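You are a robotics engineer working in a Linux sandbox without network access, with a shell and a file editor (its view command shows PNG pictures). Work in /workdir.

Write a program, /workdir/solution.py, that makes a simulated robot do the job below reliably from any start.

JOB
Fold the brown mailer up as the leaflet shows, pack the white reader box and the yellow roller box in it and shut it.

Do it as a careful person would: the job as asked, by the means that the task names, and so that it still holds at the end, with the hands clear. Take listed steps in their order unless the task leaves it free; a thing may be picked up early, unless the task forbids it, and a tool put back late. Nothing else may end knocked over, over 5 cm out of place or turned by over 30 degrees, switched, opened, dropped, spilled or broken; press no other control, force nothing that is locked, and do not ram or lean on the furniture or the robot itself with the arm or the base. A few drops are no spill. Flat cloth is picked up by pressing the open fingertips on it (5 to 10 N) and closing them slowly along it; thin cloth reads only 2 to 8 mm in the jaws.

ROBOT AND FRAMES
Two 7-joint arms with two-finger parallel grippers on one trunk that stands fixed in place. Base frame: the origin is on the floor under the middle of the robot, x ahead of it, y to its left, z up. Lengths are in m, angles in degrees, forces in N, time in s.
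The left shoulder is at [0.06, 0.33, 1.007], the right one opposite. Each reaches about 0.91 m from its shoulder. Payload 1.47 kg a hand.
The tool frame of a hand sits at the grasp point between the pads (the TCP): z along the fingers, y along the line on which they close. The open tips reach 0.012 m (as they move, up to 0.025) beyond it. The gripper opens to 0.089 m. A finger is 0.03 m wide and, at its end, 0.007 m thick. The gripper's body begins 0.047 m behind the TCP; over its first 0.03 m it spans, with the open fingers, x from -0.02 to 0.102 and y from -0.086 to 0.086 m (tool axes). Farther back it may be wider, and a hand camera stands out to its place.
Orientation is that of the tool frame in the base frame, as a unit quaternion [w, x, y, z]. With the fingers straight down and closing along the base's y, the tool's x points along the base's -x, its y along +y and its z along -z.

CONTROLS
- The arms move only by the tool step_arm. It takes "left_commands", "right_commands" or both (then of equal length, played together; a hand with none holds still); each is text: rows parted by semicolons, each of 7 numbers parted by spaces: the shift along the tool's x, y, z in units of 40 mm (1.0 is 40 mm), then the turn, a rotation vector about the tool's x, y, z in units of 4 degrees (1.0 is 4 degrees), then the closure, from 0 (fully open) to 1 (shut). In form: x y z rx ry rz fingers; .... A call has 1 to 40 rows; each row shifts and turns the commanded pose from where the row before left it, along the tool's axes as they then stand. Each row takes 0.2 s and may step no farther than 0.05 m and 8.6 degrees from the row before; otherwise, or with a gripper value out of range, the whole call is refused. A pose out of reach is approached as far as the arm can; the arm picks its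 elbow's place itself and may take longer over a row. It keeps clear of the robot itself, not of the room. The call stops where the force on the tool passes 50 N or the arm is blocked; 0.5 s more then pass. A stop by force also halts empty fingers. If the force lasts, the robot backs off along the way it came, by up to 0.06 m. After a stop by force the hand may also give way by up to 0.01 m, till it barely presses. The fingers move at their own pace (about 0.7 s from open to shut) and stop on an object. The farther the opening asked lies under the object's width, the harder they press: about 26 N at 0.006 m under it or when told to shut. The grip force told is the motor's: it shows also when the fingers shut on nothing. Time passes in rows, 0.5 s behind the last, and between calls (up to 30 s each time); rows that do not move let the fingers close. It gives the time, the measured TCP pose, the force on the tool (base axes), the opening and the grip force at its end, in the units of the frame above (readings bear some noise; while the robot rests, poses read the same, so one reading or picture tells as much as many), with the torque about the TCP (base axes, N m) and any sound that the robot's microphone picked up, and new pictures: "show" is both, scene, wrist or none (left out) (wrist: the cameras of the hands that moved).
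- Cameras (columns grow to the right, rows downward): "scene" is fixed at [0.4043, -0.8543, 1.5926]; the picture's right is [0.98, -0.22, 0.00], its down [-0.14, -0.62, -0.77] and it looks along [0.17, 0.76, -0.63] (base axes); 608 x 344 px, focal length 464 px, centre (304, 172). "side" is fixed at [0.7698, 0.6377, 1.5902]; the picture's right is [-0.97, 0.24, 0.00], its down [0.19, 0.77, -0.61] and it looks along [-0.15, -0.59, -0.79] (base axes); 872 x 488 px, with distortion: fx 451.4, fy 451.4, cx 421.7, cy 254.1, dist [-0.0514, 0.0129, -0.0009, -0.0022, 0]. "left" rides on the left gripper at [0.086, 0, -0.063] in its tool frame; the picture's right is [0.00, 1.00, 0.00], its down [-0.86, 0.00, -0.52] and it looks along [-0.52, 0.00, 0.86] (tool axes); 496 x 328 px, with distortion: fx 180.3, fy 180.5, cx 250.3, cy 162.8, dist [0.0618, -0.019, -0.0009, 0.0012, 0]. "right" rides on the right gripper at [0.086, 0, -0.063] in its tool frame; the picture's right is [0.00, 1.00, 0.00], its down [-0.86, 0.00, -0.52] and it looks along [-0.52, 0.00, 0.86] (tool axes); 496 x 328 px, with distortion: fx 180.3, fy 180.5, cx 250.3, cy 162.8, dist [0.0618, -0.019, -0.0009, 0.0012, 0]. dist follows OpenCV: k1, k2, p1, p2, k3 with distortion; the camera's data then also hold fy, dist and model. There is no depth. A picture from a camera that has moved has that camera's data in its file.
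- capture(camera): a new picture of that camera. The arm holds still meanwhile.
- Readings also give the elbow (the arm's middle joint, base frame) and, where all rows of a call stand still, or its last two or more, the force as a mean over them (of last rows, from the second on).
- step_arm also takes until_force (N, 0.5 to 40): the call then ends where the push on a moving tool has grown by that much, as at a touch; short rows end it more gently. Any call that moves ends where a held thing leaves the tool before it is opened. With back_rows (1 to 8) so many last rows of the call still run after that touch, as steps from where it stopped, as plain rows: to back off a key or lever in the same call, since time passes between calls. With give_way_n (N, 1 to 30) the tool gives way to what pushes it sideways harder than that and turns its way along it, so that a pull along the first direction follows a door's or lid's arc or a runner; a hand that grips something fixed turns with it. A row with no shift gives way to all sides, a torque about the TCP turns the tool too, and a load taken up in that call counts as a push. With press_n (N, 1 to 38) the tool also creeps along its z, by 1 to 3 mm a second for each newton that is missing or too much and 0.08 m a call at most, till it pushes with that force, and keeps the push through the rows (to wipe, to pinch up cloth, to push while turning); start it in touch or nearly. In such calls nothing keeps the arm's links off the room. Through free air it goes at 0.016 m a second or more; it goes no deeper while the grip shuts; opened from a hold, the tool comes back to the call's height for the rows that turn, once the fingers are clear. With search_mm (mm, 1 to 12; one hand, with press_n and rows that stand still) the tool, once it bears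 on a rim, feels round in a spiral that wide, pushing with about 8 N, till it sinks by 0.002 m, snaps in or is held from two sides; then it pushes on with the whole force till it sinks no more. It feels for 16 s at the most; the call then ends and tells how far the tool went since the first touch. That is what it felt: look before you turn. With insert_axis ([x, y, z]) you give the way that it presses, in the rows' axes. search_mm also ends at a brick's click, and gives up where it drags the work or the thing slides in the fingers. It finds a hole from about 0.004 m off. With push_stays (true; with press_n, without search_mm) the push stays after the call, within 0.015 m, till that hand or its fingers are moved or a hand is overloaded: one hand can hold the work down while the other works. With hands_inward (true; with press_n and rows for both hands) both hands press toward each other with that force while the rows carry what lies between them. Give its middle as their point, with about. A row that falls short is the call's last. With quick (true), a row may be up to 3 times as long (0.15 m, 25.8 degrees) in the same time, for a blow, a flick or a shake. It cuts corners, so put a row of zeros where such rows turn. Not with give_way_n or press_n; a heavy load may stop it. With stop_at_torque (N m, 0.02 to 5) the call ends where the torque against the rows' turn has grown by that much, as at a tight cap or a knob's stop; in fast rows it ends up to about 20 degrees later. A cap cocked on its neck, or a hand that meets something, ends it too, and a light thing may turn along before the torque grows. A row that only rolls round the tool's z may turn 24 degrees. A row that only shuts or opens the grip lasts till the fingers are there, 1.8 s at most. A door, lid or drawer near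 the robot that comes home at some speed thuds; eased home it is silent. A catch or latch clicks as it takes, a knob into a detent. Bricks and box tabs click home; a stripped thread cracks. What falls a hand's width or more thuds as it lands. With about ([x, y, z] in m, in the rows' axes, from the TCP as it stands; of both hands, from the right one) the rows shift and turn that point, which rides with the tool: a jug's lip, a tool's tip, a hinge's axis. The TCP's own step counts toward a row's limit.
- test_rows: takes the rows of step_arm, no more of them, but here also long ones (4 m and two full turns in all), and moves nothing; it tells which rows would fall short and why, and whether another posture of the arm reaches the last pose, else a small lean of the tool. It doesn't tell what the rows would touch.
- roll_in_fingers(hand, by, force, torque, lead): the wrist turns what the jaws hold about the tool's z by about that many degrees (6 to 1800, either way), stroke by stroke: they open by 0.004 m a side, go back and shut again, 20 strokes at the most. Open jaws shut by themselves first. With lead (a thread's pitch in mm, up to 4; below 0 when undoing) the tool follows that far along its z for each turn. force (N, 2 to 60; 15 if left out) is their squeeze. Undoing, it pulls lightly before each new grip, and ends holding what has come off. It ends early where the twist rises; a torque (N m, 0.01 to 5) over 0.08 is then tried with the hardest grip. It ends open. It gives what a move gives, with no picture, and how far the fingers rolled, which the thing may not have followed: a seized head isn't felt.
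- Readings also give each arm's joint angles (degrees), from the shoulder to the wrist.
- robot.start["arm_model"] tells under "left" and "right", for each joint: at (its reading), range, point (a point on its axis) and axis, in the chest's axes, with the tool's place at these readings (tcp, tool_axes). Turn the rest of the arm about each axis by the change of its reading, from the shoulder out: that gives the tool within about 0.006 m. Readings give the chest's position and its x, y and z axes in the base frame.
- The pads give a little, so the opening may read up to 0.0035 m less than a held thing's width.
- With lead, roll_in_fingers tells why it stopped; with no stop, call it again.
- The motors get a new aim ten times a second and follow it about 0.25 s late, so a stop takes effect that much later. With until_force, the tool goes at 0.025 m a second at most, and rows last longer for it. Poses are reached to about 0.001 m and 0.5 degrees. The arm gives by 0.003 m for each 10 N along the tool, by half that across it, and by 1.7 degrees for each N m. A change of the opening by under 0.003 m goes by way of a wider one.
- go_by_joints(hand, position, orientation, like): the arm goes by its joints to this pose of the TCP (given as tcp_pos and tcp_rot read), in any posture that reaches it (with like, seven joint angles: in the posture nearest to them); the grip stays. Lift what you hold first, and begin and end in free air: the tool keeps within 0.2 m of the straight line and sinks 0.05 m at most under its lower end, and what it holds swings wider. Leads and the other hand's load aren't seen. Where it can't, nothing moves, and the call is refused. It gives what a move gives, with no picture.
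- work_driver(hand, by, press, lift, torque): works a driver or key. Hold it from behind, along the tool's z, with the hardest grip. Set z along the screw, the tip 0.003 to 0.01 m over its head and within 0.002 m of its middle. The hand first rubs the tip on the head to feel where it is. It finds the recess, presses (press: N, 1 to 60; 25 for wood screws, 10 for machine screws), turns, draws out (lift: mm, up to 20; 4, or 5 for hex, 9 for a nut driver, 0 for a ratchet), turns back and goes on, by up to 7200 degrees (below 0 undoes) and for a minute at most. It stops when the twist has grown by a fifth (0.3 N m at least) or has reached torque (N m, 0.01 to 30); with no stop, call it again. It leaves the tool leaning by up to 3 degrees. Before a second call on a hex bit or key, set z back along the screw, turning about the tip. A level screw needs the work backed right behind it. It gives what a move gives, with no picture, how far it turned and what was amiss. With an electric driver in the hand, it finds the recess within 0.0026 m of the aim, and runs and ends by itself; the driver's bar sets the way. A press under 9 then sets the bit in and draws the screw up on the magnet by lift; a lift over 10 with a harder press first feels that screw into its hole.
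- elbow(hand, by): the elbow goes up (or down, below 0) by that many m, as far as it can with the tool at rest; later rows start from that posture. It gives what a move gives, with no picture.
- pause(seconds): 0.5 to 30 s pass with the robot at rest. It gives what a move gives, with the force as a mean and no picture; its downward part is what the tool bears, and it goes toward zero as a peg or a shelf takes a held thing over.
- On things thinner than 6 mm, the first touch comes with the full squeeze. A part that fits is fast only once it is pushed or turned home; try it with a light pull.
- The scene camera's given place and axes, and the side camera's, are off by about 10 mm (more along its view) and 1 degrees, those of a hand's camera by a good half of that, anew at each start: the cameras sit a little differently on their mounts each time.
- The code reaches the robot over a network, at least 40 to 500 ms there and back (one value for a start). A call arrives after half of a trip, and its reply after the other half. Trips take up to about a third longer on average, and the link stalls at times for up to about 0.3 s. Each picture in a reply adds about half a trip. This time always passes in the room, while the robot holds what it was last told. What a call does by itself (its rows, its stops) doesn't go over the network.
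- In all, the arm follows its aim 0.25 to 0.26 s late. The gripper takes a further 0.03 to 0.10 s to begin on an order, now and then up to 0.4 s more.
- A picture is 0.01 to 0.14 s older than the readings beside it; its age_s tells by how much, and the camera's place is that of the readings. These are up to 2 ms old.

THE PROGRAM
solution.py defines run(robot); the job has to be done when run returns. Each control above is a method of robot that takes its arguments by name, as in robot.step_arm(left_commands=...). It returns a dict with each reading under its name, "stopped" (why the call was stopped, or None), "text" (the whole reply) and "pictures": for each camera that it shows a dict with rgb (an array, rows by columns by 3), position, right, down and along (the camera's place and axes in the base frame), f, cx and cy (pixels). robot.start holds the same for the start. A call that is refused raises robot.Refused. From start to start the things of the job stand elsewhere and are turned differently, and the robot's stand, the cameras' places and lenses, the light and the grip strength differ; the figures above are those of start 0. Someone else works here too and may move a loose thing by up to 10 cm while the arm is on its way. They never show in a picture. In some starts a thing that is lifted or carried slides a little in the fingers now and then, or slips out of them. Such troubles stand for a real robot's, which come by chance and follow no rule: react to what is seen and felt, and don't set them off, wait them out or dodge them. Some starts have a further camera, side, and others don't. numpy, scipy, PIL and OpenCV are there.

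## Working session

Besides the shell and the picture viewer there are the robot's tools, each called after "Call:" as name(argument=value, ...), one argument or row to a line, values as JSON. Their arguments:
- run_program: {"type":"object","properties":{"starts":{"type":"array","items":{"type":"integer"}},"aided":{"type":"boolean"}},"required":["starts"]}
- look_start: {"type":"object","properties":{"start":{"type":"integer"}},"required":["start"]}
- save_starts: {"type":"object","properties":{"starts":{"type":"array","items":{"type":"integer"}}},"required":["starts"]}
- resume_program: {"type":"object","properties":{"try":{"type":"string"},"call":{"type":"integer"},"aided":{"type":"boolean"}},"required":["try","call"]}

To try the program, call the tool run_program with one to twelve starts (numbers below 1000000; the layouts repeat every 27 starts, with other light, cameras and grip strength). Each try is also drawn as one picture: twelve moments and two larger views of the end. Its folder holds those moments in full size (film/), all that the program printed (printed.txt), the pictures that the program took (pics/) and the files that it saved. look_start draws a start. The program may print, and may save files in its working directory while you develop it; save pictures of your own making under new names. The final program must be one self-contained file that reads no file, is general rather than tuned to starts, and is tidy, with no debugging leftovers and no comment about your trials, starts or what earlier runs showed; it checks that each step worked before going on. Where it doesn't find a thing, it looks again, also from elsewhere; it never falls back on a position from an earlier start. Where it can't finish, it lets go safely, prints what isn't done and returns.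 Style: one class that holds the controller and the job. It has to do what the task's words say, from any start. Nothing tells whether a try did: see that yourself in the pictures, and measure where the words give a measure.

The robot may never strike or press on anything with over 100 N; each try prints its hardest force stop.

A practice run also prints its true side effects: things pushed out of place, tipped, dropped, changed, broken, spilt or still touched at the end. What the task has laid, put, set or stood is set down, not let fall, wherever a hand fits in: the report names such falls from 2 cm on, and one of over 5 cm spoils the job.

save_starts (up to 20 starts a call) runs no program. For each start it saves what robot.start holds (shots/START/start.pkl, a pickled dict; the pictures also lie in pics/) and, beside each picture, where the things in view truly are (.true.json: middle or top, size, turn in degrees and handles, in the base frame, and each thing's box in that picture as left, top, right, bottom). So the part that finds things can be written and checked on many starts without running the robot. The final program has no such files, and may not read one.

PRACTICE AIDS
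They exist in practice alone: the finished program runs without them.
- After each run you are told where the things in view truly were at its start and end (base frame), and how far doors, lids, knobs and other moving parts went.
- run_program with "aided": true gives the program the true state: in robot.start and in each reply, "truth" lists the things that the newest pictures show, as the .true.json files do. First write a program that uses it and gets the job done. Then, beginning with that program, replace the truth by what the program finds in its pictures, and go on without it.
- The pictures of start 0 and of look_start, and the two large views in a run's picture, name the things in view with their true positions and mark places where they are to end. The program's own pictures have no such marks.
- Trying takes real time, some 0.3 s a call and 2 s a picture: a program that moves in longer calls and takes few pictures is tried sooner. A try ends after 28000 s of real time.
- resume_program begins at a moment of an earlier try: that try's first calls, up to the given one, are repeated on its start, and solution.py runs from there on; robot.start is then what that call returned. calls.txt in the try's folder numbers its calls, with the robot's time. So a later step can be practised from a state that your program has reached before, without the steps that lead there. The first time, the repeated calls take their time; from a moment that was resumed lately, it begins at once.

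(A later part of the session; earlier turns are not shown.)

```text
truly, parts that move: brown mailer left lid wing turns from 90 (shut) to 0 (open) degrees: -0 at the start, -0 to 0.7 on the way, 0.5 at the end; brown mailer left back ear turns from 90 (shut) to 0 (open) degrees: -0 at the start, -4.6 to 148.6 on the way, 89.5 at the end; brown mailer lid turns from 90 (shut) to 0 (open) degrees: 0 at the start, 0 to 2 on the way, 0.2 at the end; brown mailer tuck flap turns from 90 (shut) to 0 (open) degrees: 0 at the start, 0 to 0 on the way, -0 at the end; brown mailer back wall turns from 90 (shut) to 0 (open) degrees: -0 at the start, -0 to 139.5 on the way, 87.1 at the end; brown mailer left wall top turns from 90 (shut) to 0 (open) degrees: -0 at the start, -0.1 to 98.9 on the way, 81 at the end; brown mailer left outer wall turns from 90 (shut) to 0 (open) degrees: -0 at the start, -0.9 to 90.6 on the way, 89.6 at the end; brown mailer left inner wall turns from 90 (shut) to 0 (open) degrees: -0 at the start, -0 to 109.4 on the way, 98.3 at the end
Trying to pack the yellow roller box: the yellow roller box has slipped from the fingers
Trying to pack the yellow roller box: the yellow roller box is not in sight
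Trying to pack the yellow roller box: the yellow roller box is not in sight
Not done: pack the yellow roller box, fold the tuck flap, fold the right wing, fold the left wing, shut the lid

start 3003: the program ran to its end; ended at 612 s after 339 calls; force stops 1, the hardest at 50 N; side effects: none; picture: runs/079_start3003/film.png
truly, at the start (base frame, m): brown mailer middle [0.41, 0.093, 0.741], turned -71.0 degrees; white reader box middle [0.678, -0.098, 0.749], turned -18.0 degrees; brown mailer inside top [0.414, 0.095, 0.743], turned -71.0 degrees; yellow roller box middle [0.63, 0.405, 0.749], turned -56.0 degrees; brown mailer right wall top middle [0.462, -0.061, 0.741], turned to 0.0 degrees (shut 90.0, open 0.0); brown mailer right inner wall middle [0.473, -0.092, 0.741], turned to 0.0 degrees (shut 90.0, open 0.0); brown mailer right outer wall middle [0.451, -0.029, 0.741], turned to -0.0 degrees (shut 90.0, open 0.0); brown mailer right front ear middle [0.367, -0.048, 0.741], turned to -0.0 degrees (shut 90.0, open 0.0); red keypad box middle [0.426, 0.408, 0.749], turned -116.0 degrees; spare printer module middle [0.53, 0.42, 0.756], turned -56.0 degrees; brown mailer right back ear middle [0.53, 0.007, 0.741], turned to 0.0 degrees (shut 90.0, open 0.0); brown mailer left back ear middle [0.453, 0.234, 0.741], turned to 0.0 degrees (shut 90.0, open 0.0); brown mailer left lid wing middle [0.539, 0.253, 0.741], turned to 0.0 degrees (shut 90.0, open 0.0); brown mailer left inner wall middle [0.347, 0.279, 0.741], turned to 0.0 degrees (shut 90.0, open 0.0); blue battery middle [0.512, -0.257, 0.749], turned -95.0 degrees; brown mailer left wall top middle [0.358, 0.248, 0.741], turned to 0.0 degrees (shut 90.0, open 0.0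)
truly, at the end (base frame, m): brown mailer middle [0.429, 0.074, 0.741], turned -90.0 degrees; white reader box middle [0.429, 0.043, 0.752], turned 0.0 degrees; brown mailer inside top [0.433, 0.074, 0.743], turned -90.0 degrees; yellow roller box middle [0.43, 0.098, 0.752], turned 1.0 degrees; brown mailer right wall top middle [0.429, -0.022, 0.803], turned to 82.4 degrees (shut 90.0, open 0.0); brown mailer left wall top middle [0.429, 0.169, 0.803], turned to 82.5 degrees (shut 90.0, open 0.0); brown mailer right outer wall middle [0.429, -0.025, 0.772], turned to 89.6 degrees (shut 90.0, open 0.0); brown mailer right lid wing middle [0.43, -0.014, 0.778], turned to 89.0 degrees (shut 90.0, open 0.0); brown mailer right front ear middle [0.397, -0.022, 0.771], turned to 89.5 degrees (shut 90.0, open 0.0); brown mailer right inner wall middle [0.429, -0.018, 0.773], turned to 96.8 degrees (shut 90.0, open 0.0); brown mailer left outer wall middle [0.429, 0.172, 0.772], turned to 89.6 degrees (shut 90.0, open 0.0); brown mailer left lid wing middle [0.429, 0.161, 0.778], turned to 89.0 degrees (shut 90.0, open 0.0); brown mailer left front ear middle [0.397, 0.169, 0.771], turned to 89.5 degrees (shut 90.0, open 0.0); brown mailer left inner wall middle [0.429, 0.165, 0.773], turned to 96.8 degrees (shut 90.0, open 0.0); brown mailer right back ear middle [0.46, -0.021, 0.77], turned to 89.5 degrees (shut 90.0, open 0.0); brown mailer left back ear middle [0.46, 0.169, 0.77], turned to 89.5 degrees (shut 90.0, open 0.0)
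truly, parts that move: brown mailer right wall top turns from 90 (shut) to 0 (open) degrees: 0 at the start, 0 to 99 on the way, 82.4 at the end; brown mailer right inner wall turns from 90 (shut) to 0 (open) degrees: 0 at the start, 0 to 109.1 on the way, 96.8 at the end; brown mailer right outer wall turns from 90 (shut) to 0 (open) degrees: -0 at the start, -0 to 90.9 on the way, 89.6 at the end; brown mailer right front ear turns from 90 (shut) to 0 (open) degrees: -0 at the start, -15.2 to 143 on the way, 89.5 at the end; brown mailer right back ear turns from 90 (shut) to 0 (open) degrees: 0 at the start, -4.5 to 146 on the way, 89.5 at the end; brown mailer left back ear turns from 90 (shut) to 0 (open) degrees: 0 at the start, -4.6 to 147.6 on the way, 89.5 at the end; brown mailer left lid wing turns from 90 (shut) to 0 (open) degrees: 0 at the start, 0 to 157.8 on the way, 89 at the end; brown mailer left inner wall turns from 90 (shut) to 0 (open) degrees: 0 at the start, 0 to 108.8 on the way, 96.8 at the end
Trying to fold in the left ears: the arm was stopped: stopped in row 2 (left hand): the force on the tool passed its limit at 50 N (the readings are from after the stop); the commanded pose is now the measured one
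The mailer is folded, packed and shut.

start 3004: the program ran to its end; ended at 622 s after 330 calls; force stops 0; side effects: none; picture: runs/079_start3004/film.png
truly, at the start (base frame, m): brown mailer middle [0.493, -0.002, 0.741], turned -129.0 degrees; white reader box middle [0.644, -0.285, 0.749], turned 55.0 degrees; brown mailer inside top [0.496, -0.005, 0.743], turned -129.0 degrees; yellow roller box middle [0.726, 0.296, 0.749], turned 117.0 degrees; short divider middle [0.46, 0.87, 0.756], turned -90.0 degrees; short divider middle [0.43, 0.87, 0.756], turned -90.0 degrees; divider rack middle [0.445, 0.87, 0.746], turned -90.0 degrees; short divider middle [0.4, 0.87, 0.756], turned -90.0 degrees; cover sheet middle [0.56, 0.57, 0.776], turned 0.0 degrees; sheet rest middle [0.56, 0.57, 0.757], turned 0.0 degrees; brown mailer right inner wall middle [0.369, -0.154, 0.741], turned to 0.0 degrees (shut 90.0, open 0.0); brown mailer right wall top middle [0.39, -0.128, 0.741], turned to 0.0 degrees (shut 90.0, open 0.0); brown mailer right back ear middle [0.483, -0.15, 0.741], turned to 0.0 degrees (shut 90.0, open 0.0); brown mailer right outer wall middle [0.411, -0.102, 0.741], turned to -0.0 degrees (shut 90.0, open 0.0); green display box middle [0.488, -0.354, 0.749], turned -81.0 degrees; brown mailer right lid wing middle [0.557, -0.197, 0.741], turned to 0.0 degrees (shut 90.0, open 0.0)
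truly, at the end (base frame, m): brown mailer middle [0.485, -0.013, 0.741], turned -91.0 degrees; white reader box middle [0.486, -0.044, 0.752], turned 0.0 degrees; brown mailer inside top [0.489, -0.013, 0.743], turned -91.0 degrees; yellow roller box middle [0.485, 0.01, 0.752], turned 180.0 degrees; brown mailer right wall top middle [0.484, -0.108, 0.803], turned to 82.4 degrees (shut 90.0, open 0.0); brown mailer left wall top middle [0.486, 0.082, 0.803], turned to 82.3 degrees (shut 90.0, open 0.0); brown mailer right outer wall middle [0.484, -0.111, 0.772], turned to 89.6 degrees (shut 90.0, open 0.0); brown mailer right lid wing middle [0.484, -0.1, 0.778], turned to 89.0 degrees (shut 90.0, open 0.0); brown mailer left outer wall middle [0.486, 0.086, 0.772], turned to 89.6 degrees (shut 90.0, open 0.0); brown mailer left lid wing middle [0.486, 0.074, 0.778], turned to 89.0 degrees (shut 90.0, open 0.0); brown mailer right front ear middle [0.452, -0.108, 0.771], turned to 89.5 degrees (shut 90.0, open 0.0); brown mailer left front ear middle [0.454, 0.083, 0.771], turned to 89.5 degrees (shut 90.0, open 0.0); brown mailer right inner wall middle [0.484, -0.104, 0.773], turned to 96.9 degrees (shut 90.0, open 0.0); brown mailer left inner wall middle [0.486, 0.078, 0.773], turned to 96.9 degrees (shut 90.0, open 0.0); red keypad box middle [0.397, 0.209, 0.749], turned -91.0 degrees; brown mailer right back ear middle [0.515, -0.108, 0.77], turned to 89.5 degrees (shut 90.0, open 0.0)
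truly, parts that move: brown mailer right inner wall turns from 90 (shut) to 0 (open) degrees: 0 at the start, 0 to 110.3 on the way, 96.9 at the end; brown mailer right wall top turns from 90 (shut) to 0 (open) degrees: 0 at the start, 0 to 98.9 on the way, 82.4 at the end; brown mailer right back ear turns from 90 (shut) to 0 (open) degrees: 0 at the start, -4.5 to 146 on the way, 89.5 at the end; brown mailer right outer wall turns from 90 (shut) to 0 (open) degrees: -0 at the start, -0 to 91.2 on the way, 89.6 at the end; brown mailer right lid wing turns from 90 (shut) to 0 (open) degrees: 0 at the start, -17.3 to 155 on the way, 89 at the end; brown mailer back wall turns from 90 (shut) to 0 (open) degrees: -0 at the start, -0.1 to 139.4 on the way, 91.2 at the end; brown mailer left front ear turns from 90 (shut) to 0 (open) degrees: -0 at the start, -14.4 to 147.5 on the way, 89.5 at the end; brown mailer front wall turns from 90 (shut) to 0 (open) degrees: 0 at the start, 0 to 142.7 on the way, 89.1 at the end
The mailer is folded, packed and shut.

start 3005: the program ran to its end; ended at 499 s after 288 calls; force stops 3, the hardest at 57 N; side effects: none; picture: runs/079_start3005/film.png
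truly, at the start (base frame, m): brown mailer middle [0.346, -0.018, 0.741], turned -106.0 degrees; white reader box middle [0.62, -0.309, 0.749], turned -151.0 degrees; brown mailer inside top [0.349, -0.019, 0.743], turned -106.0 degrees; yellow roller box middle [0.616, 0.249, 0.749], turned 117.0 degrees; brown mailer left inner wall middle [0.4, 0.171, 0.741], turned to 0.0 degrees (shut 90.0, open 0.0); spare printer module middle [0.439, 0.268, 0.756], turned -81.0 degrees; brown mailer left wall top middle [0.39, 0.139, 0.741], turned to 0.0 degrees (shut 90.0, open 0.0); brown mailer left outer wall middle [0.381, 0.106, 0.741], turned to -0.0 degrees (shut 90.0, open 0.0); brown mailer left back ear middle [0.461, 0.074, 0.741], turned to 0.0 degrees (shut 90.0, open 0.0); brown mailer left front ear middle [0.296, 0.121, 0.741], turned to -0.0 degrees (shut 90.0, open 0.0); brown mailer left lid wing middle [0.542, 0.04, 0.741], turned to 0.0 degrees (shut 90.0, open 0.0); red keypad box middle [0.305, 0.319, 0.749], turned -91.0 degrees; green display box middle [0.356, -0.305, 0.749], turned -52.0 degrees; brown mailer right back ear middle [0.395, -0.157, 0.741], turned to 0.0 degrees (shut 90.0, open 0.0); blue battery middle [0.515, -0.232, 0.749], turned -92.0 degrees; brown mailer back wall middle [0.429, -0.042, 0.741], turned to -0.0 degrees (shut 90.0, open 0.0)
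truly, at the end (base frame, m): brown mailer middle [0.383, -0.017, 0.741], turned -91.0 degrees; white reader box middle [0.62, -0.309, 0.749], turned -151.0 degrees; brown mailer inside top [0.387, -0.017, 0.743], turned -91.0 degrees; yellow roller box middle [0.616, 0.249, 0.749], turned 117.0 degrees; brown mailer left inner wall middle [0.387, 0.163, 0.796], turned to 1.2 degrees (shut 90.0, open 0.0); brown mailer right inner wall middle [0.381, -0.147, 0.802], turned to 60.6 degrees (shut 90.0, open 0.0); brown mailer right wall top middle [0.38, -0.167, 0.778], turned to 41.7 degrees (shut 90.0, open 0.0); brown mailer left wall top middle [0.387, 0.136, 0.777], turned to 1.1 degrees (shut 90.0, open 0.0); brown mailer right lid wing middle [0.489, -0.128, 0.846], turned to 0.2 degrees (shut 90.0, open 0.0); brown mailer left lid wing middle [0.493, 0.091, 0.846], turned to -0.9 degrees (shut 90.0, open 0.0); brown mailer left front ear middle [0.343, 0.086, 0.777], turned to 74.2 degrees (shut 90.0, open 0.0); brown mailer right front ear middle [0.339, -0.118, 0.777], turned to 72.8 degrees (shut 90.0, open 0.0); brown mailer right outer wall middle [0.381, -0.141, 0.758], turned to 33.0 degrees (shut 90.0, open 0.0); brown mailer right back ear middle [0.43, -0.123, 0.778], turned to 64.4 degrees (shut 90.0, open 0.0); brown mailer left outer wall middle [0.386, 0.107, 0.758], turned to 33.3 degrees (shut 90.0, open 0.0); brown mailer left back ear middle [0.433, 0.084, 0.778], turned to 74.4 degrees (shut 90.0, open 0.0)
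truly, parts that move: brown mailer left inner wall turns from 90 (shut) to 0 (open) degrees: 0 at the start, 0 to 7.4 on the way, 1.2 at the end; brown mailer left wall top turns from 90 (shut) to 0 (open) degrees: 0 at the start, -0.2 to 8.3 on the way, 1.1 at the end; brown mailer left outer wall turns from 90 (shut) to 0 (open) degrees: -0 at the start, -0.2 to 90.8 on the way, 33.3 at the end; brown mailer left back ear turns from 90 (shut) to 0 (open) degrees: 0 at the start, -4.9 to 146.5 on the way, 74.4 at the end; brown mailer left front ear turns from 90 (shut) to 0 (open) degrees: -0 at the start, -15.9 to 147.9 on the way, 74.2 at the end; brown mailer left lid wing turns from 90 (shut) to 0 (open) degrees: 0 at the start, -1 to 0.9 on the way, -0.9 at the end; brown mailer right back ear turns from 90 (shut) to 0 (open) degrees: 0 at the start, -4.9 to 147.8 on the way, 64.4 at the end; brown mailer back wall turns from 90 (shut) to 0 (open) degrees: -0 at the start, -0 to 139.8 on the way, 64.3 at the end
Trying to roll in the right wall: the arm was stopped: stopped in row 4 (right hand): the force on the tool passed its limit at 50 N (the readings are from after the stop); the commanded pose is now the measured one
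Trying to roll in the right wall: the arm was stopped: stopped in row 6 (right hand): the force on the tool passed its limit at 57 N (the readings are from after the stop); the commanded pose is now the measured one
Trying to roll in the right wall: the arm was stopped: stopped in row 5 (right hand): the force on the tool passed its limit at 56 N (the readings are from after the stop); the commanded pose is now the measured one
Not done: roll in the right wall, roll in the left wall, pack the white reader box, pack the yellow roller box, fold the tuck flap, fold the right wing, fold the left wing, shut the lid

start 3006: the program ran to its end; ended at 640 s after 368 calls; force stops 2, the hardest at 50 N; side effects: none; picture: runs/079_start3006/film.png
truly, at the start (base frame, m): brown mailer middle [0.462, -0.068, 0.741], turned -61.0 degrees; white reader box middle [0.686, -0.3, 0.749], turned 10.0 degrees; brown mailer inside top [0.466, -0.066, 0.743], turned -61.0 degrees; yellow roller box middle [0.681, 0.27, 0.749], turned 75.0 degrees; brown mailer right front ear middle [0.445, -0.215, 0.741], turned to -0.0 degrees (shut 90.0, open 0.0); red keypad box middle [0.494, 0.186, 0.749], turned -80.0 degrees; brown mailer front wall middle [0.387, -0.11, 0.741], turned to 0.0 degrees (shut 90.0, open 0.0); brown mailer right outer wall middle [0.525, -0.181, 0.741], turned to -0.0 degrees (shut 90.0, open 0.0); green display box middle [0.454, -0.321, 0.749], turned -90.0 degrees; brown mailer left inner wall middle [0.368, 0.103, 0.741], turned to 0.0 degrees (shut 90.0, open 0.0); brown mailer right wall top middle [0.541, -0.211, 0.741], turned to 0.0 degrees (shut 90.0, open 0.0); brown mailer left back ear middle [0.48, 0.078, 0.741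], turned to 0.0 degrees (shut 90.0, open 0.0); brown mailer left wall top middle [0.384, 0.074, 0.741], turned to 0.0 degrees (shut 90.0, open 0.0); brown mailer right inner wall middle [0.557, -0.24, 0.741], turned to 0.0 degrees (shut 90.0, open 0.0); brown mailer left outer wall middle [0.4, 0.045, 0.741], turned to -0.0 degrees (shut 90.0, open 0.0); brown mailer left lid wing middle [0.561, 0.111, 0.741], turned to 0.0 degrees (shut 90.0, open 0.0)
truly, at the end (base frame, m): brown mailer middle [0.422, -0.036, 0.741], turned -84.0 degrees; white reader box middle [0.426, -0.064, 0.752], turned -174.0 degrees; brown mailer inside top [0.426, -0.036, 0.743], turned -84.0 degrees; yellow roller box middle [0.42, -0.009, 0.752], turned 6.0 degrees; brown mailer right wall top middle [0.432, -0.131, 0.803], turned to 83.8 degrees (shut 90.0, open 0.0); brown mailer left wall top middle [0.412, 0.059, 0.803], turned to 82.3 degrees (shut 90.0, open 0.0); brown mailer right front ear middle [0.4, -0.134, 0.771], turned to 89.5 degrees (shut 90.0, open 0.0); brown mailer right outer wall middle [0.432, -0.134, 0.772], turned to 89.6 degrees (shut 90.0, open 0.0); brown mailer right lid wing middle [0.432, -0.123, 0.778], turned to 89.0 degrees (shut 90.0, open 0.0); brown mailer right inner wall middle [0.432, -0.127, 0.773], turned to 95.4 degrees (shut 90.0, open 0.0); brown mailer left outer wall middle [0.411, 0.062, 0.772], turned to 89.6 degrees (shut 90.0, open 0.0); brown mailer left lid wing middle [0.413, 0.051, 0.778], turned to 89.0 degrees (shut 90.0, open 0.0); brown mailer left inner wall middle [0.412, 0.055, 0.773], turned to 96.9 degrees (shut 90.0, open 0.0); brown mailer left front ear middle [0.38, 0.055, 0.771], turned to 89.5 degrees (shut 90.0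, open 0.0); brown mailer left back ear middle [0.442, 0.062, 0.77], turned to 89.5 degrees (shut 90.0, open 0.0); brown mailer right back ear middle [0.463, -0.127, 0.77], turned to 89.5 degrees (shut 90.0, open 0.0)
truly, parts that move: brown mailer right front ear turns from 90 (shut) to 0 (open) degrees: -0 at the start, -16.7 to 146.7 on the way, 89.5 at the end; brown mailer front wall turns from 90 (shut) to 0 (open) degrees: 0 at the start, -0.4 to 143.5 on the way, 88.5 at the end; brown mailer right outer wall turns from 90 (shut) to 0 (open) degrees: -0 at the start, -0 to 90.7 on the way, 89.6 at the end; brown mailer left inner wall turns from 90 (shut) to 0 (open) degrees: 0 at the start, 0 to 109.6 on the way, 96.9 at the end; brown mailer right wall top turns from 90 (shut) to 0 (open) degrees: 0 at the start, 0 to 99 on the way, 83.8 at the end; brown mailer left back ear turns from 90 (shut) to 0 (open) degrees: 0 at the start, -4.7 to 146.2 on the way, 89.5 at the end; brown mailer left wall top turns from 90 (shut) to 0 (open) degrees: 0 at the start, -0.2 to 98.6 on the way, 82.3 at the end; brown mailer right inner wall turns from 90 (shut) to 0 (open) degrees: 0 at the start, 0 to 102.8 on the way, 95.4 at the end
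Trying to raise the right side flap: the arm was stopped: stopped in row 4 (right hand): the force on the tool passed its limit at 50 N (the readings are from after the stop); the commanded pose is now the measured one
Trying to raise the right side flap: the arm was stopped: stopped in row 4 (right hand): the force on the tool passed its limit at 50 N (the readings are from after the stop); the commanded pose is now the measured one
The mailer is folded, packed and shut.
```

```bash
cd /workdir && cat src/60_pack.py && cat src/90_run.py && ls runs/079_start2997 runs/079_start2997/pics | tail -30 && tail -25 runs/079_start2997/calls.txt | cut -c1-220
```

```text
    # ---------------------------------------------------------------- packing

    @staticmethod
    def over_bench(point, camera, rise, width, lean, tilt=0):
        """Waypoint with the lowest corner of the open fingertips just over a point of the bench, plus a rise.

        The point and the camera's bearing are in the robot's frame."""
        axes = yawed(camera) @ rotation((1, 0, 0), tilt) @ downward(0, lean, 0)
        height = max(2.5 + 15 * sind(abs(lean)) + (width / 2 + 4.6) * sind(abs(tilt)), 6.5) + rise
        closure = closure_for(width)
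        return np.array([point[0], point[1], BENCH + height]) - axes[:, 2] * tip_reach(closure), axes, closure

    def clearance(self, waypoint):
        """How far a hand stays from the mailer and from other things, taken to be as tall as they are wide."""
        middles = waypoint[0] + HAND_SPHERES[:, :3] @ waypoint[1].T
        to_card = np.linalg.norm(middles[:, None] - self.rims(self.state())[0], axis=2).min(1)
        heights = 6 * ndimage.distance_transform_edt(self.blocked) + 20 * self.blocked
        cells = (middles[:, :2] - (AREA[0][0], AREA[1][0])) / 5
        over = middles[:, 2] - BENCH - ndimage.map_coordinates(heights, cells.T, order=1, mode='nearest')
        return (np.minimum(to_card, over) - HAND_SPHERES[:, 3]).min()

    def choose_grasp(self, box):
        """Hand, camera bearing, lean and tilt with which a box can be gripped across its width."""
        nearer = RIGHT if box['middle'][1] < self.origin[1] else LEFT
        for side in (nearer, -nearer):
            for lean, tilt, skew in GRASPS:
                for camera in sorted((box['yaw'] + skew, box['yaw'] + skew + 180), key=cosd):
                    low, high = (self.over_bench(box['middle'], camera, rise, 50, lean, tilt) for rise in (0, 90))
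                    if (abs(self.wrist_roll(side, low)) < 168 and self.clearance(low) > 3
                            and self.within_reach(side, low) and self.within_reach(side, high)):
                        return side, camera, lean, tilt
        raise RuntimeError('the box is out of reach')

    def swivel(self, side, start, end):
        """Waypoints from one to another, within reach and with the wrist rolling the way that its range allows."""
        bearings = [np.degrees(np.arctan2(axes[1, 0], axes[0, 0])) for _, axes, _ in (start, end)]
        roll = self.wrist_roll(side, end) - self.wrist_roll(side, start)
        turn = roll + wrap(bearings[1] - bearings[0] - roll)
        return [self.drawn_in(side, (start[0] + (end[0] - start[0]) * share,
                                     yawed(turn * share) @ blend(start[1], yawed(-turn) @ end[1], share), end[2]))
                for share in np.linspace(0, 1, 2 + int(abs(turn) // 34))[1:-1]] + [end]

    def within_reach(self, side, waypoint):
        """Whether the arm reaches a waypoint with a little to spare."""
        position, axes, _ = waypoint
        return self.posture(side, (position + (position - self.shoulder(side)) / 60, axes))[1] < 1

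    def drawn_in(self, side, waypoint):
        """The waypoint, brought level toward the shoulder if it is too far out."""
        position, axes, closure = waypoint
        inward = (self.shoulder(side) - position) * (1, 1, 0)
        trials = ((position + share * inward, axes, closure) for share in (0, 0.02, 0.04, 0.07))
        return next((trial for trial in trials if self.within_reach(side, trial)), waypoint)

    def search_box(self, name):
        """Look for a box in the mailer and on both sides of it."""
        for side in HAND:
            self.ready(side, 0)
        for stations in (((110, -40, 0), (240, 120, 90)), ((350, -60, 0), (350, 150, 60))):
            views = []
            for u, v, camera in stations:
                self.move({side: [self.at((u, v, 270), downward(camera), side=side, place=(*self.origin[:2], -90))]
                           for side in HAND})
                views += self.shots(RIGHT, LEFT)
            self.boxes[name] = self.find_box(name, views)
            if self.boxes[name]:
                break
        for side in HAND:
            self.park(side, 260)
        if not self.boxes[name]:
            raise RuntimeError('the %s is not in sight' % name)

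    def pick_up(self, name):
        """Look at a box from above, grip it and lift it. Gives the hand and its lean."""
        for _ in range(4):
            if not self.boxes[name]:
                self.search_box(name)
            expected = self.boxes[name]
            side, camera, lean, tilt = self.choose_grasp(expected)
            self.park(-side, 260)
            self.park(side, 280)
            above = self.over_bench(expected['middle'], camera, 90, JAWS, lean, tilt)
            self.move({side: self.swivel(side, self.here(side), self.shifted(above, (0, 0, 70))) + [above]})
            box = self.boxes[name] = self.find_box(name, self.shots(side))
            skew = box and wrap(box['yaw'] - expected['yaw'], 180)
            if box and np.linalg.norm(box['middle'] - expected['middle']) < 20 and abs(skew) < 20:
                camera += skew
                width = box['size'][1]

                def around(rise, gap):
                    return self.over_bench(box['middle'], camera, rise, width + gap, lean, tilt)

                self.move({side: [around(rise, 18) for rise in (60, 40, box['size'][2] + 4)]})
                self.move({side: [around(0, 18)]}, until_force=8)
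                if not self.reading['stopped']:
                    self.move({side: [around(0, gap) for gap in (8, 2, -8, -8)]})
                    self.move({side: [self.here(side, (0, 0, rise)) for rise in (5, 20, 42)]})
                    if abs(self.opening(side) - width) < 5:
                        self.holds[side] = 'box'
                        return side, lean
                self.move({side: [self.here(side, closure=closure_for(width + 18))] * 2})
            self.move({side: [self.here(side, (0, 0, 180 - self.tip(side)[2]))]})
            self.boxes[name] = self.find_box(name, self.shots(side))
        raise RuntimeError('the %s could not be picked up' % name)

    def carry(self, name, side, path):
        """Take the held box along waypoints, and make sure that it is still held."""
        self.move({side: [(position, axes, self.closure[side]) for position, axes, _ in path]})
        if abs(self.opening(side) - self.boxes[name]['size'][1]) > 4:
            self.boxes[name] = self.holds[side] = None
            raise RuntimeError('the %s has slipped from the fingers' % name)

    def set_down(self, name, side, point, camera, lean):
        """Lower the held box till it stands, let go of it and lift the hand."""
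        width = self.boxes[name]['size'][1]
        self.carry(name, side, [self.over_bench(point, camera, rise, width, lean) for rise in (45, 25, 14)])
        self.move({side: [self.over_bench(point, camera, -2, width, lean)[:2] + (self.closure[side],)]}, until_force=4)
        self.holds[side] = None
        self.move({side: [self.here(side, (0, 0, rise), closure_for(width + 10)) for rise in (0, 0, 1, 25, 60, 110)]})
        self.boxes[name] = dict(self.boxes[name], middle=np.array([*point[:2], BENCH + 9]), yaw=camera)

    def set_aside(self, name, side, lean):
        """Put the held box on the nearest free spot that its hand reaches well."""
        grid, taken = self.bench_grid(5), self.blocked | self.reserved
        for other, box in self.boxes.items():
            if box and other != name:
                taken = taken | self.covered(box, 5)
        room = 5 * ndimage.distance_transform_edt(~taken)
        reach = np.linalg.norm((grid - self.shoulder(side))[..., :2], axis=-1)
        cost = (np.linalg.norm(grid - self.boxes[name]['middle'], axis=-1) + 30 * np.maximum(58 - room, 0)
                + 5 * np.maximum(np.abs(reach - 490) - 150, 0))
        spot = grid[np.unravel_index(cost.argmin(), cost.shape)]
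        outward = spot - self.shoulder(side)
        roll = np.clip(self.wrist_roll(side, self.here(side)), -150, 150)
        camera = np.degrees(np.arctan2(outward[1], outward[0])) + roll
        self.carry(name, side, self.swivel(side, self.here(side), self.over_bench(spot, camera, 45, 40, lean)))
        self.set_down(name, side, spot, camera, lean)

    def packed(self, name):
        box = self.boxes[name]
        return box is not None and (np.abs(self.axes.T @ (box['middle'] - self.origin))[:2] < (80, 45)).all()

    def pack(self, name):
        """Fetch a box, carry it round the raised lid and set it down in the mailer."""
        if not self.boxes[name]:
            self.search_box(name)
        if self.packed(name):
            return
        side, lean = self.pick_up(name)
        if lean < 10:
            self.set_aside(name, side, lean)
            side, lean = self.pick_up(name)
        camera, u = self.yaw - 90, GOODS[name]['u']

        def over(point, rise, turn=0):
            return self.over_bench(self.origin + self.axes @ (*point, 0), camera - side * turn, rise, 40, lean)

        start_u, start_v, _ = self.tip(side)
        way = np.sign(start_u)
        path = [self.here(side, (way * max(310 - abs(start_u), 0) if start_v > -100 else 0, 0, 0))]
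        path += self.swivel(side, path[0], over((way * 310, -40), 50, 35))
        self.carry(name, side, path + [over((way * 170, -20), 85, 20), over((u, -10), 85)])
        self.look()
        self.set_down(name, side, self.origin + self.axes @ (u, 3, 0), camera, lean)
        self.move({side: [self.at((u, 20, 190), downward(-90, 8, -90), 0)]})
        self.look()
        self.boxes[name] = self.find_box(name, self.shots(side))
        self.move({side: [self.station(side, -120, 260)]})
        if not self.packed(name):
            raise RuntimeError('the %s is not to be seen in the mailer' % name)

    # ---------------------------------------------------------------- the job

    def stages(self):
        return [
            ('place the blank', self.place_blank),
            ('fold up the front wall', self.fold_front_wall),
            ('start the back crease', self.start_back_crease),
            ('fold up the back wall', self.fold_back_wall),
            ('fold in the right ears', self.fold_ears, RIGHT),
            ('fold in the left ears', self.fold_ears, LEFT),
            ('raise the left side flap', self.raise_side, LEFT),
            ('raise the right side flap', self.raise_side, RIGHT),
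            ('stand the walls upright', self.square_walls),
            ('roll in the right wall', self.roll_right_side),
            ('roll in the left wall', self.roll_left_side),
            *(('pack the ' + name, self.pack, name) for name in GOODS),
            ('fold the tuck flap', self.fold_tuck_flap),
            ('fold the right wing', self.fold_wing, RIGHT),
            ('fold the left wing', self.fold_wing, LEFT),
            ('shut the lid', self.shut_lid),
        ]

    def let_go(self):
        """Take both hands off the work and up to their stations. A hand that is hindered gets a second turn."""
        at_work = set(HAND)
        for side in 2 * sorted(HAND, key=lambda side: self.holds[side] is not None):
            try:
                if side in at_work:
                    self.release(side)
                    at_work.remove(side)
            except (RuntimeError, self.robot.Refused) as trouble:
                print('While letting go:', trouble)
        if self.angle['right inner wall'] < 60:
            for name in PANELS:
                self.angle[name] = min([self.angle[name]] + [rest for end, rest in RESTS.items() if name.endswith(end)])

    def attempt(self, what, stage, *arguments):
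        """Carry out a stage; after a mishap let go and begin it again. Tells whether it has worked."""
        for _ in range(3):
            try:
                stage(*arguments)
                return True
            except (RuntimeError, self.robot.Refused) as trouble:
                print('Trying to %s: %s' % (what, trouble))
                self.let_go()
        return False

    def run(self):
        stages = self.stages()
        for index, stage in enumerate(stages):
            if not self.attempt(*stage):
                print('Not done:', ', '.join(stage[0] for stage in stages[index:]))
                return
        print('The mailer is folded, packed and shut.')


def run(robot):
    MailerJob(robot).run()
300_left.json
300_left.png
302_right.json
302_right.png
303_left.json
303_left.png
306_right.json
306_right.png
307_left.json
307_left.png
309_right.json
309_right.png
310_left.json
310_left.png
318_right.json
318_right.png
319_left.json
319_left.png
321_right.json
321_right.png
322_left.json
322_left.png
325_right.json
325_right.png
326_left.json
326_left.png
328_right.json
328_right.png
329_left.json
329_left.png
268 531.1 s step_arm
269 531.3 s capture
270 531.6 s capture
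271 539.2 s step_arm
272 541.2 s step_arm
273 542.3 s step_arm
274 543.5 s step_arm
275 545.6 s go_by_joints
276 547.7 s go_by_joints
277 549.0 s step_arm
278 549.3 s capture
279 549.6 s capture
280 552.8 s step_arm
281 553.1 s capture
282 553.4 s capture
283 561.6 s step_arm
284 561.8 s capture
285 562.2 s capture
286 564.7 s step_arm
287 565.0 s capture
288 565.3 s capture
289 572.7 s step_arm
290 574.6 s step_arm
291 576.5 s step_arm
292 577.6 s step_arm
```

```bash
cd /workdir && cat src/00_head.py src/10_motion.py
```

```text
"""Fold a roll-end mailer, pack the reader box and the roller box in it and shut it.

Lengths are in mm and angles in degrees. The mailer's frame has its origin on the bench under the
middle of the base panel, u to the right, v toward the lid and z up. A waypoint is a tuple of the
TCP's position, the tool's axes (both in the robot's frame) and the closure of the jaws.
"""
import re

import cv2
import numpy as np
from scipy import ndimage, sparse
from scipy.sparse.csgraph import dijkstra
from scipy.spatial.transform import Rotation

BENCH = 740.0
BENCH_COLOUR = (58, 120, 133)
CARD = 3.0
JAWS = 88.9
AREA = ((120, 1000), (-620, 620))  # the part of the bench that is searched, in x and y
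ARM_STIFFNESS = 2.4  # N per mm
ARM_SHOVE = 0.23  # mm per N that a hand which presses down strays away from its shoulder
RIGHT, LEFT = 1, -1
HAND = {RIGHT: 'right', LEFT: 'left'}

# Creases of the blank, and the heights and lengths that follow from them.
SIDE_U, WALL_V, HINGE_Z = 98.3, 56.5, 1.2
OUTER, TOP, STRIP = 61.0, 6.9, 128.0
LID_Z, LID, WING_U, EAR_U = 62.0, 109.7, 86.6, 95.0
RIM_U, RIM_Z = 95.0, 63.5
RESTS = {'front wall': 74, 'back wall': 65, 'ear': 76, 'outer wall': 42}  # how far up they stay by themselves
EAR_GAIN = 1.1  # degrees that a wall rises for each mm that the tip of its ear goes down
LANDED = 5.4  # height of the fingertips on the ears when they stand on the base
NOTCH = (131.0, 129.0)  # where a finger fits loosely between a back ear and a wing
FARTHEST_WRIST = {RIGHT: (270, 228), LEFT: (-30, 176)}  # u and v of each wrist when its arm is most stretched
EASY_REACH = 680.0  # level distance from a shoulder to its wrist

# Outlines beside the blank over which the fingers pass low while they fold it.
ELBOW_ROOM = (((-255, -35), (255, -35), (255, 15), (-255, 15)),
              ((-90, 200), (125, 200), (125, 250), (90, 292), (-90, 292)),
              ((-165, -125), (165, -125), (165, 105), (-165, 105)))

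# The things to pack: the colour of each, the share of it that the label leaves, how well a find must match
# (2 is perfect), its size, and its place in the mailer along u.
GOODS = {
    'white reader box': dict(colour='white', share=0.85, match=1.55, size=(56, 40, 18), u=27),
    'yellow roller box': dict(colour='yellow', share=0.2, match=1.33, size=(78, 30, 18), u=-26),
}

# Ways to take a box, the best first: the wrist's lean toward the camera, its tilt across, and the jaws' skew.
# Only a hand that leans toward its camera fits under the raised lid.
GRASPS = ([(lean, tilt, skew) for skew in (0, 15, -15) for tilt in (0, 12, -12) for lean in (12, 20)]
          + [(lean, tilt, 0) for tilt in (0, 12, -12) for lean in (0, -15, -30)])

# Spheres that enclose a hand behind its fingers: middle in tool axes, and radius.
HAND_SPHERES = np.array([[90, 0, -78, 28], [0, 0, -100, 60], [0, 52, -50, 22], [0, -52, -50, 22], [0, 0, -200, 48]])
NARROW = (15, 0, 0)  # the narrow side of the fingertips, in tool axes

# Corners of the shut fingertips in tool axes, from the middle of their end.
FINGER_CORNERS = np.array([[x, side * y, -h] for x in (-15, 15) for side in (-1, 1)
                           for y, h in ((4.6, 0), (11.5, 7.5))])


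def sind(angle):
    return np.sin(np.radians(angle))


def cosd(angle):
    return np.cos(np.radians(angle))


def heading(angle):
    return np.array([cosd(angle), sind(angle)])


def wrap(angle, period=360):
    return (angle + period / 2) % period - period / 2


def rotation(axis, angle):
    """Matrix that turns about a unit axis."""
    x, y, z = axis
    cross = np.array([[0, -z, y], [z, 0, -x], [-y, x, 0]])
    return np.eye(3) + sind(angle) * cross + (1 - cosd(angle)) * cross @ cross


def yawed(angle):
    return rotation((0, 0, 1), angle)


def blend(first, second, share):
    """Axes part of the way from the first to the second."""
    return first @ Rotation.from_rotvec(share * Rotation.from_matrix(first.T @ second).as_rotvec()).as_matrix()


def downward(camera, lean=0, toward=0):
    """Tool axes with the fingers down, the camera on one bearing and the wrist leaning toward another."""
    return yawed(toward) @ rotation((0, 1, 0), lean) @ yawed(camera - toward) @ np.diag([1., -1, -1])


def sideways(wrist, camera):
    """Tool axes with the wrist in one direction from the fingers and the camera nearest to another."""
    z = -np.array(wrist, float) / np.linalg.norm(wrist)
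    x = np.array(camera, float) - z * (z @ camera)
    x /= np.linalg.norm(x)
    return np.column_stack([x, np.cross(z, x), z])


def tip_reach(closure):
    """How far the fingertips stand out beyond the TCP."""
    return np.sqrt(55 ** 2 - (JAWS * (1 - closure) / 2 - 9) ** 2) - 30.04


def closure_for(width):
    return 1 - width / JAWS


def touching(point, push, axes):
    """Place of the shut fingertips at which they just reach a card's face at the point."""
    push = np.array(push, float) / np.linalg.norm(push)
    return np.array(point, float) - push * (CARD / 2 + (FINGER_CORNERS @ axes.T @ push).max())


def swung(angle, radius):
    """Distance out from its crease and height of a point on the outer face of a raised wall."""
    return radius * cosd(angle) + 1.3 * sind(angle), HINGE_Z + radius * sind(angle) - 1.3 * cosd(angle)


def on_lid(angle, u, length, inward=0.0):
    """Point of the lid, tipped forward from upright by the angle: so far from its crease and off its middle plane."""
    return np.array([u, WALL_V - length * sind(angle) - inward * cosd(angle),
                     LID_Z + length * cosd(angle) - inward * sind(angle)])


class MailerJob:
    """Controller of both arms and the steps of the job. A step that goes wrong raises RuntimeError."""

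    def __init__(self, robot):
        self.robot = robot
        self.reading = robot.start
        self.arms = robot.start['arm_model']
        self.chest = np.array(robot.start['chest position']) * 1000
        self.aim = {side: self.pose(side) for side in HAND}
        self.unsure = {side: False for side in HAND}
        self.closure = {side: 0.0 for side in HAND}
        self.mount = {hand: np.zeros(6) for hand in HAND.values()}
        self.casts = {hand: [] for hand in HAND.values()}
        self.holds = {side: None for side in HAND}
        self.clicks = 0
        self.angle = {name: 0.0 for name in PANELS}
        self.boxes = {name: None for name in GOODS}
        self.blocked = self.reserved = np.zeros(self.bench_grid(5).shape[:2], bool)
        self.set_frame((450, 0), -90)

    # ---------------------------------------------------------------- frames and readings

    def set_frame(self, middle, yaw):
        self.origin = np.array([middle[0], middle[1], BENCH])
        self.yaw = yaw
        self.axes = yawed(yaw)

    def pose(self, side):
        w, x, y, z = self.reading[HAND[side] + '_tcp_rot']
        return np.array(self.reading[HAND[side] + '_tcp_pos']) * 1000, Rotation.from_quat([x, y, z, w]).as_matrix()

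    def opening(self, side):
        return self.reading[HAND[side] + '_opening'] * 1000

    def force(self, side):
        return self.axes.T @ self.reading[HAND[side] + '_force']

    def tip(self, side, offset=(0, 0, 0)):
        """Measured place of the fingertips in the mailer's frame."""
        position, axes = self.pose(side)
        reach = tip_reach(closure_for(self.opening(side)))
        return self.axes.T @ (position + axes @ (np.array(offset) + [0, 0, reach]) - self.origin)

    def at(self, point, axes, closure=1, offset=(0, 0, 0), side=RIGHT, place=None):
        """Waypoint that puts the fingertips, plus an offset in tool axes, at a point of the mailer's frame.

        With side LEFT everything is mirrored, so that one description serves both halves.
        With a place (x, y and yaw) the mailer is thought to lie there."""
        x, y, yaw = (*self.origin[:2], self.yaw) if place is None else place
        frame, flip = yawed(yaw) @ np.diag([side, 1, 1]), np.diag([1, side, 1])
        axes = frame @ axes @ flip
        reach = flip @ offset + [0, 0, tip_reach(closure)]
        return (x, y, BENCH) + frame @ point - axes @ reach, axes, closure

    def here(self, side, shift=(0, 0, 0), closure=None):
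        """The hand's present aim, shifted in the mailer's frame."""
        position, axes = self.aim[side]
        return position + self.axes @ shift, axes, self.closure[side] if closure is None else closure

    def shifted(self, waypoint, shift):
        return waypoint[0] + self.axes @ shift, waypoint[1], waypoint[2]

    def turned(self, waypoint, point, axis, angle):
        """The waypoint turned about a line of the mailer's frame."""
        turn = rotation(self.axes @ axis, angle)
        pivot = self.origin + self.axes @ point
        return pivot + turn @ (waypoint[0] - pivot), turn @ waypoint[1], waypoint[2]

    # ---------------------------------------------------------------- arm model

    def chain(self, side, joints):
        """TCP, tool axes, and a point and the direction of each joint's axis."""
        arm = self.arms[HAND[side]]
        turn, shift, points, directions = np.eye(3), np.zeros(3), [], []
        for point, axis, rest, joint in zip(arm['point'], arm['axis'], arm['at'], joints):
            point, axis = np.array(point) * 1000 + self.chest, np.array(axis) / np.linalg.norm(axis)
            points.append(turn @ point + shift)
            directions.append(turn @ axis)
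            step = rotation(axis, joint - rest)
            shift, turn = shift + turn @ (point - step @ point), turn @ step
        tcp = turn @ (np.array(arm['tcp']) * 1000 + self.chest) + shift
        return tcp, turn @ np.array(arm['tool_axes']).T, np.array(points), np.array(directions)

    def shoulder(self, side):
        return np.array(self.arms[HAND[side]]['point'][0]) * 1000 + self.chest

    def outward(self, side):
        """Level direction from the shoulder to the hand."""
        way = (self.aim[side][0] - self.shoulder(side)) * (1, 1, 0)
        return way / np.linalg.norm(way)

    def posture(self, side, waypoint):
        """Joint angles for a waypoint with the elbow up and the wrist bent down, and by how much they miss it."""
        arm = self.arms[HAND[side]]
        low, high = np.array(arm['range']).T + [[3], [-3]]
        low[5] = 0
        toward = waypoint[0] - self.shoulder(side)
        bearing = np.sign(arm['axis'][0][2]) * np.degrees(np.arctan2(toward[1], toward[0]))
        best = None
        for roll in (0, -115, 115):
            joints = np.array([bearing, 25, 0, 90, 0, 55, roll], float)
            for step in range(30):
                tcp, axes, points, directions = self.chain(side, joints)
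                error = np.r_[waypoint[0] - tcp, 200 * Rotation.from_matrix(waypoint[1] @ axes.T).as_rotvec()]
                jacobian = np.vstack([np.cross(directions, tcp - points).T, 200 * directions.T])
                jacobian[:, 2] = 0
                change = np.degrees(np.linalg.solve(jacobian.T @ jacobian + 100 * np.eye(7), jacobian.T @ error))
                joints = np.clip(joints + change * min(1, 25 / (np.abs(change).max() + 1e-9)), low, high)
                if np.abs(change).max() < 0.02:
                    break
            miss = np.linalg.norm(error)
            if best is None or miss < best[1]:
                best = joints, miss
            if miss < 0.5:
                break
        return best

    # ---------------------------------------------------------------- motion

    def note(self, reading):
        self.reading = reading
        self.clicks += sum(line.count('click') for line in reading['text'].split('\n') if line.startswith('heard'))

    def rows(self, paths):
        """Rows of step_arm that take the hands through their waypoints in step, and the waypoint that each leads to."""
        rows, goals = {side: [] for side in paths}, []
        now = {side: self.aim[side] for side in paths}
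        for index in range(max(map(len, paths.values()))):
            goal = {side: path[min(index, len(path) - 1)] for side, path in paths.items()}
            shift = {side: goal[side][0] - now[side][0] for side in paths}
            turn = {side: Rotation.from_matrix(now[side][1].T @ goal[side][1]).as_rotvec(degrees=True)
                    for side in paths}
            count = 1
            for side in paths:
                rolls = np.linalg.norm(turn[side][:2]) < 1e-4 and np.linalg.norm(shift[side]) < 1e-4
                need = max(np.linalg.norm(shift[side]) / 40, np.linalg.norm(turn[side]) / (23.5 if rolls else 8.5))
                count = max(count, int(np.ceil(need - 1e-6)))
            for side in paths:
                axes = now[side][1]
                for _ in range(count):
                    row = [*(axes.T @ shift[side] / count / 40), *(turn[side] / count / 4), goal[side][2]]
                    rows[side].append(' '.join('%.5f' % number for number in row))
                    axes = axes @ Rotation.from_rotvec(turn[side] / count, degrees=True).as_matrix()
            now = goal
            goals += [index] * count
        return rows, goals

    def move(self, paths, **options):
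        """Run each hand through its list of waypoints. One on the way that is out of reach is passed over."""
        rows, goals = self.rows(paths)
        for first in range(0, len(goals), 40):
            commands = {HAND[side] + '_commands': ';'.join(lines[first:first + 40]) for side, lines in rows.items()}
            self.note(self.robot.step_arm(**commands, **options))
            stopped, short = self.reading['stopped'], re.search(r'out of reach\D*(\d+)', self.reading['text'])
            if stopped or short:
                break
        for side, path in paths.items():
            position, axes = self.pose(side)
            push = np.array(self.reading[HAND[side] + '_force'])
            self.closure[side] = path[-1][2]
            if stopped or short or 'press_n' in options:
                strain = push / ARM_STIFFNESS + ARM_SHOVE * push[2] * self.outward(side)
                self.aim[side], self.unsure[side] = (position - strain, axes), True
            elif self.unsure[side] and np.linalg.norm(push) < 2:
                self.aim[side], self.unsure[side] = (position, axes), False
            else:
                self.aim[side] = path[-1][:2]
        if stopped and 'held thing left' in stopped:
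            self.move({side: self.rest_of(side, path) for side, path in paths.items()}, **options)
        elif stopped and 'until_force' not in options:
            raise RuntimeError('the arm was stopped: ' + stopped)
        elif short and not stopped:
            following = goals[first + int(short.group(1)) - 1] + 1
            if following <= goals[-1]:
                self.move({side: path[following:] or path[-1:] for side, path in paths.items()}, **options)
            elif any(np.linalg.norm(path[-1][0] - self.aim[side][0]) > 35 for side, path in paths.items()):
                raise RuntimeError('the arm cannot reach far enough')

    def strokes(self, side, *paths):
        """Run a hand through several paths. It lags behind its aim, so it meets a turning point only at an end."""
        for path in paths:
            self.move({side: path})

    def rest_of(self, side, path):
        """The part of a path that lies ahead of the hand."""
        distances = [np.linalg.norm(waypoint[0] - self.aim[side][0]) for waypoint in path]
        return path[int(np.argmin(distances)):]

    def swing(self, side, waypoint):
        """Go to a waypoint in free air by the joints, which also unwinds the wrist."""
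        x, y, z, w = Rotation.from_matrix(waypoint[1]).as_quat()
        try:
            self.note(self.robot.go_by_joints(hand=HAND[side], position=(waypoint[0] / 1000).tolist(),
                                              orientation=[float(w), float(x), float(y), float(z)],
                                              like=self.posture(side, waypoint)[0].tolist()))
        except self.robot.Refused as refusal:
            raise RuntimeError('the %s arm found no way: %s' % (HAND[side], refusal))
        self.aim[side], self.unsure[side] = self.pose(side), False
        if self.reading['stopped']:
            raise RuntimeError('the arm was stopped: ' + self.reading['stopped'])

    def push(self, side, newtons, direction, waypoints, **options):
        """Creep in a direction of the mailer's frame till the hand pushes with that force."""
        axis = self.aim[side][1].T @ self.axes @ direction
        self.move({side: waypoints}, press_n=newtons, insert_axis=axis.tolist(), **options)

    def press(self, side, newtons, rows=6, want=None):
        """Press down and stay so. A pressing arm also shoves away from its shoulder, which is made up for.

        With want, the sideways force on the hand is then trimmed to that."""
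        trim = -ARM_SHOVE * newtons * self.axes.T @ self.outward(side)
        if want is not None:
            trim[:2] -= 0.5 * np.array(want)
        shares = np.interp(range(rows), [1, rows - 3], [0, 1])
        self.push(side, newtons, (0, 0, -1), [self.here(side, trim * share) for share in shares], push_stays=True)
        for _ in range(0 if want is None else 2):
            excess = self.force(side)[:2] - want
            if np.linalg.norm(excess) < 5:
                break
            self.push(side, newtons, (0, 0, -1), [self.here(side, np.r_[0.45 * excess, 0])] * 3, push_stays=True)

    def settle(self, side, height, offset=(0, 0, 0)):
        """Bring the fingertips to a height more exactly than a plain move does."""
        for _ in range(3):
            error = height - self.tip(side, offset)[2]
            if abs(error) < 0.25:
                break
            self.move({side: [self.here(side, (0, 0, error))]})
```

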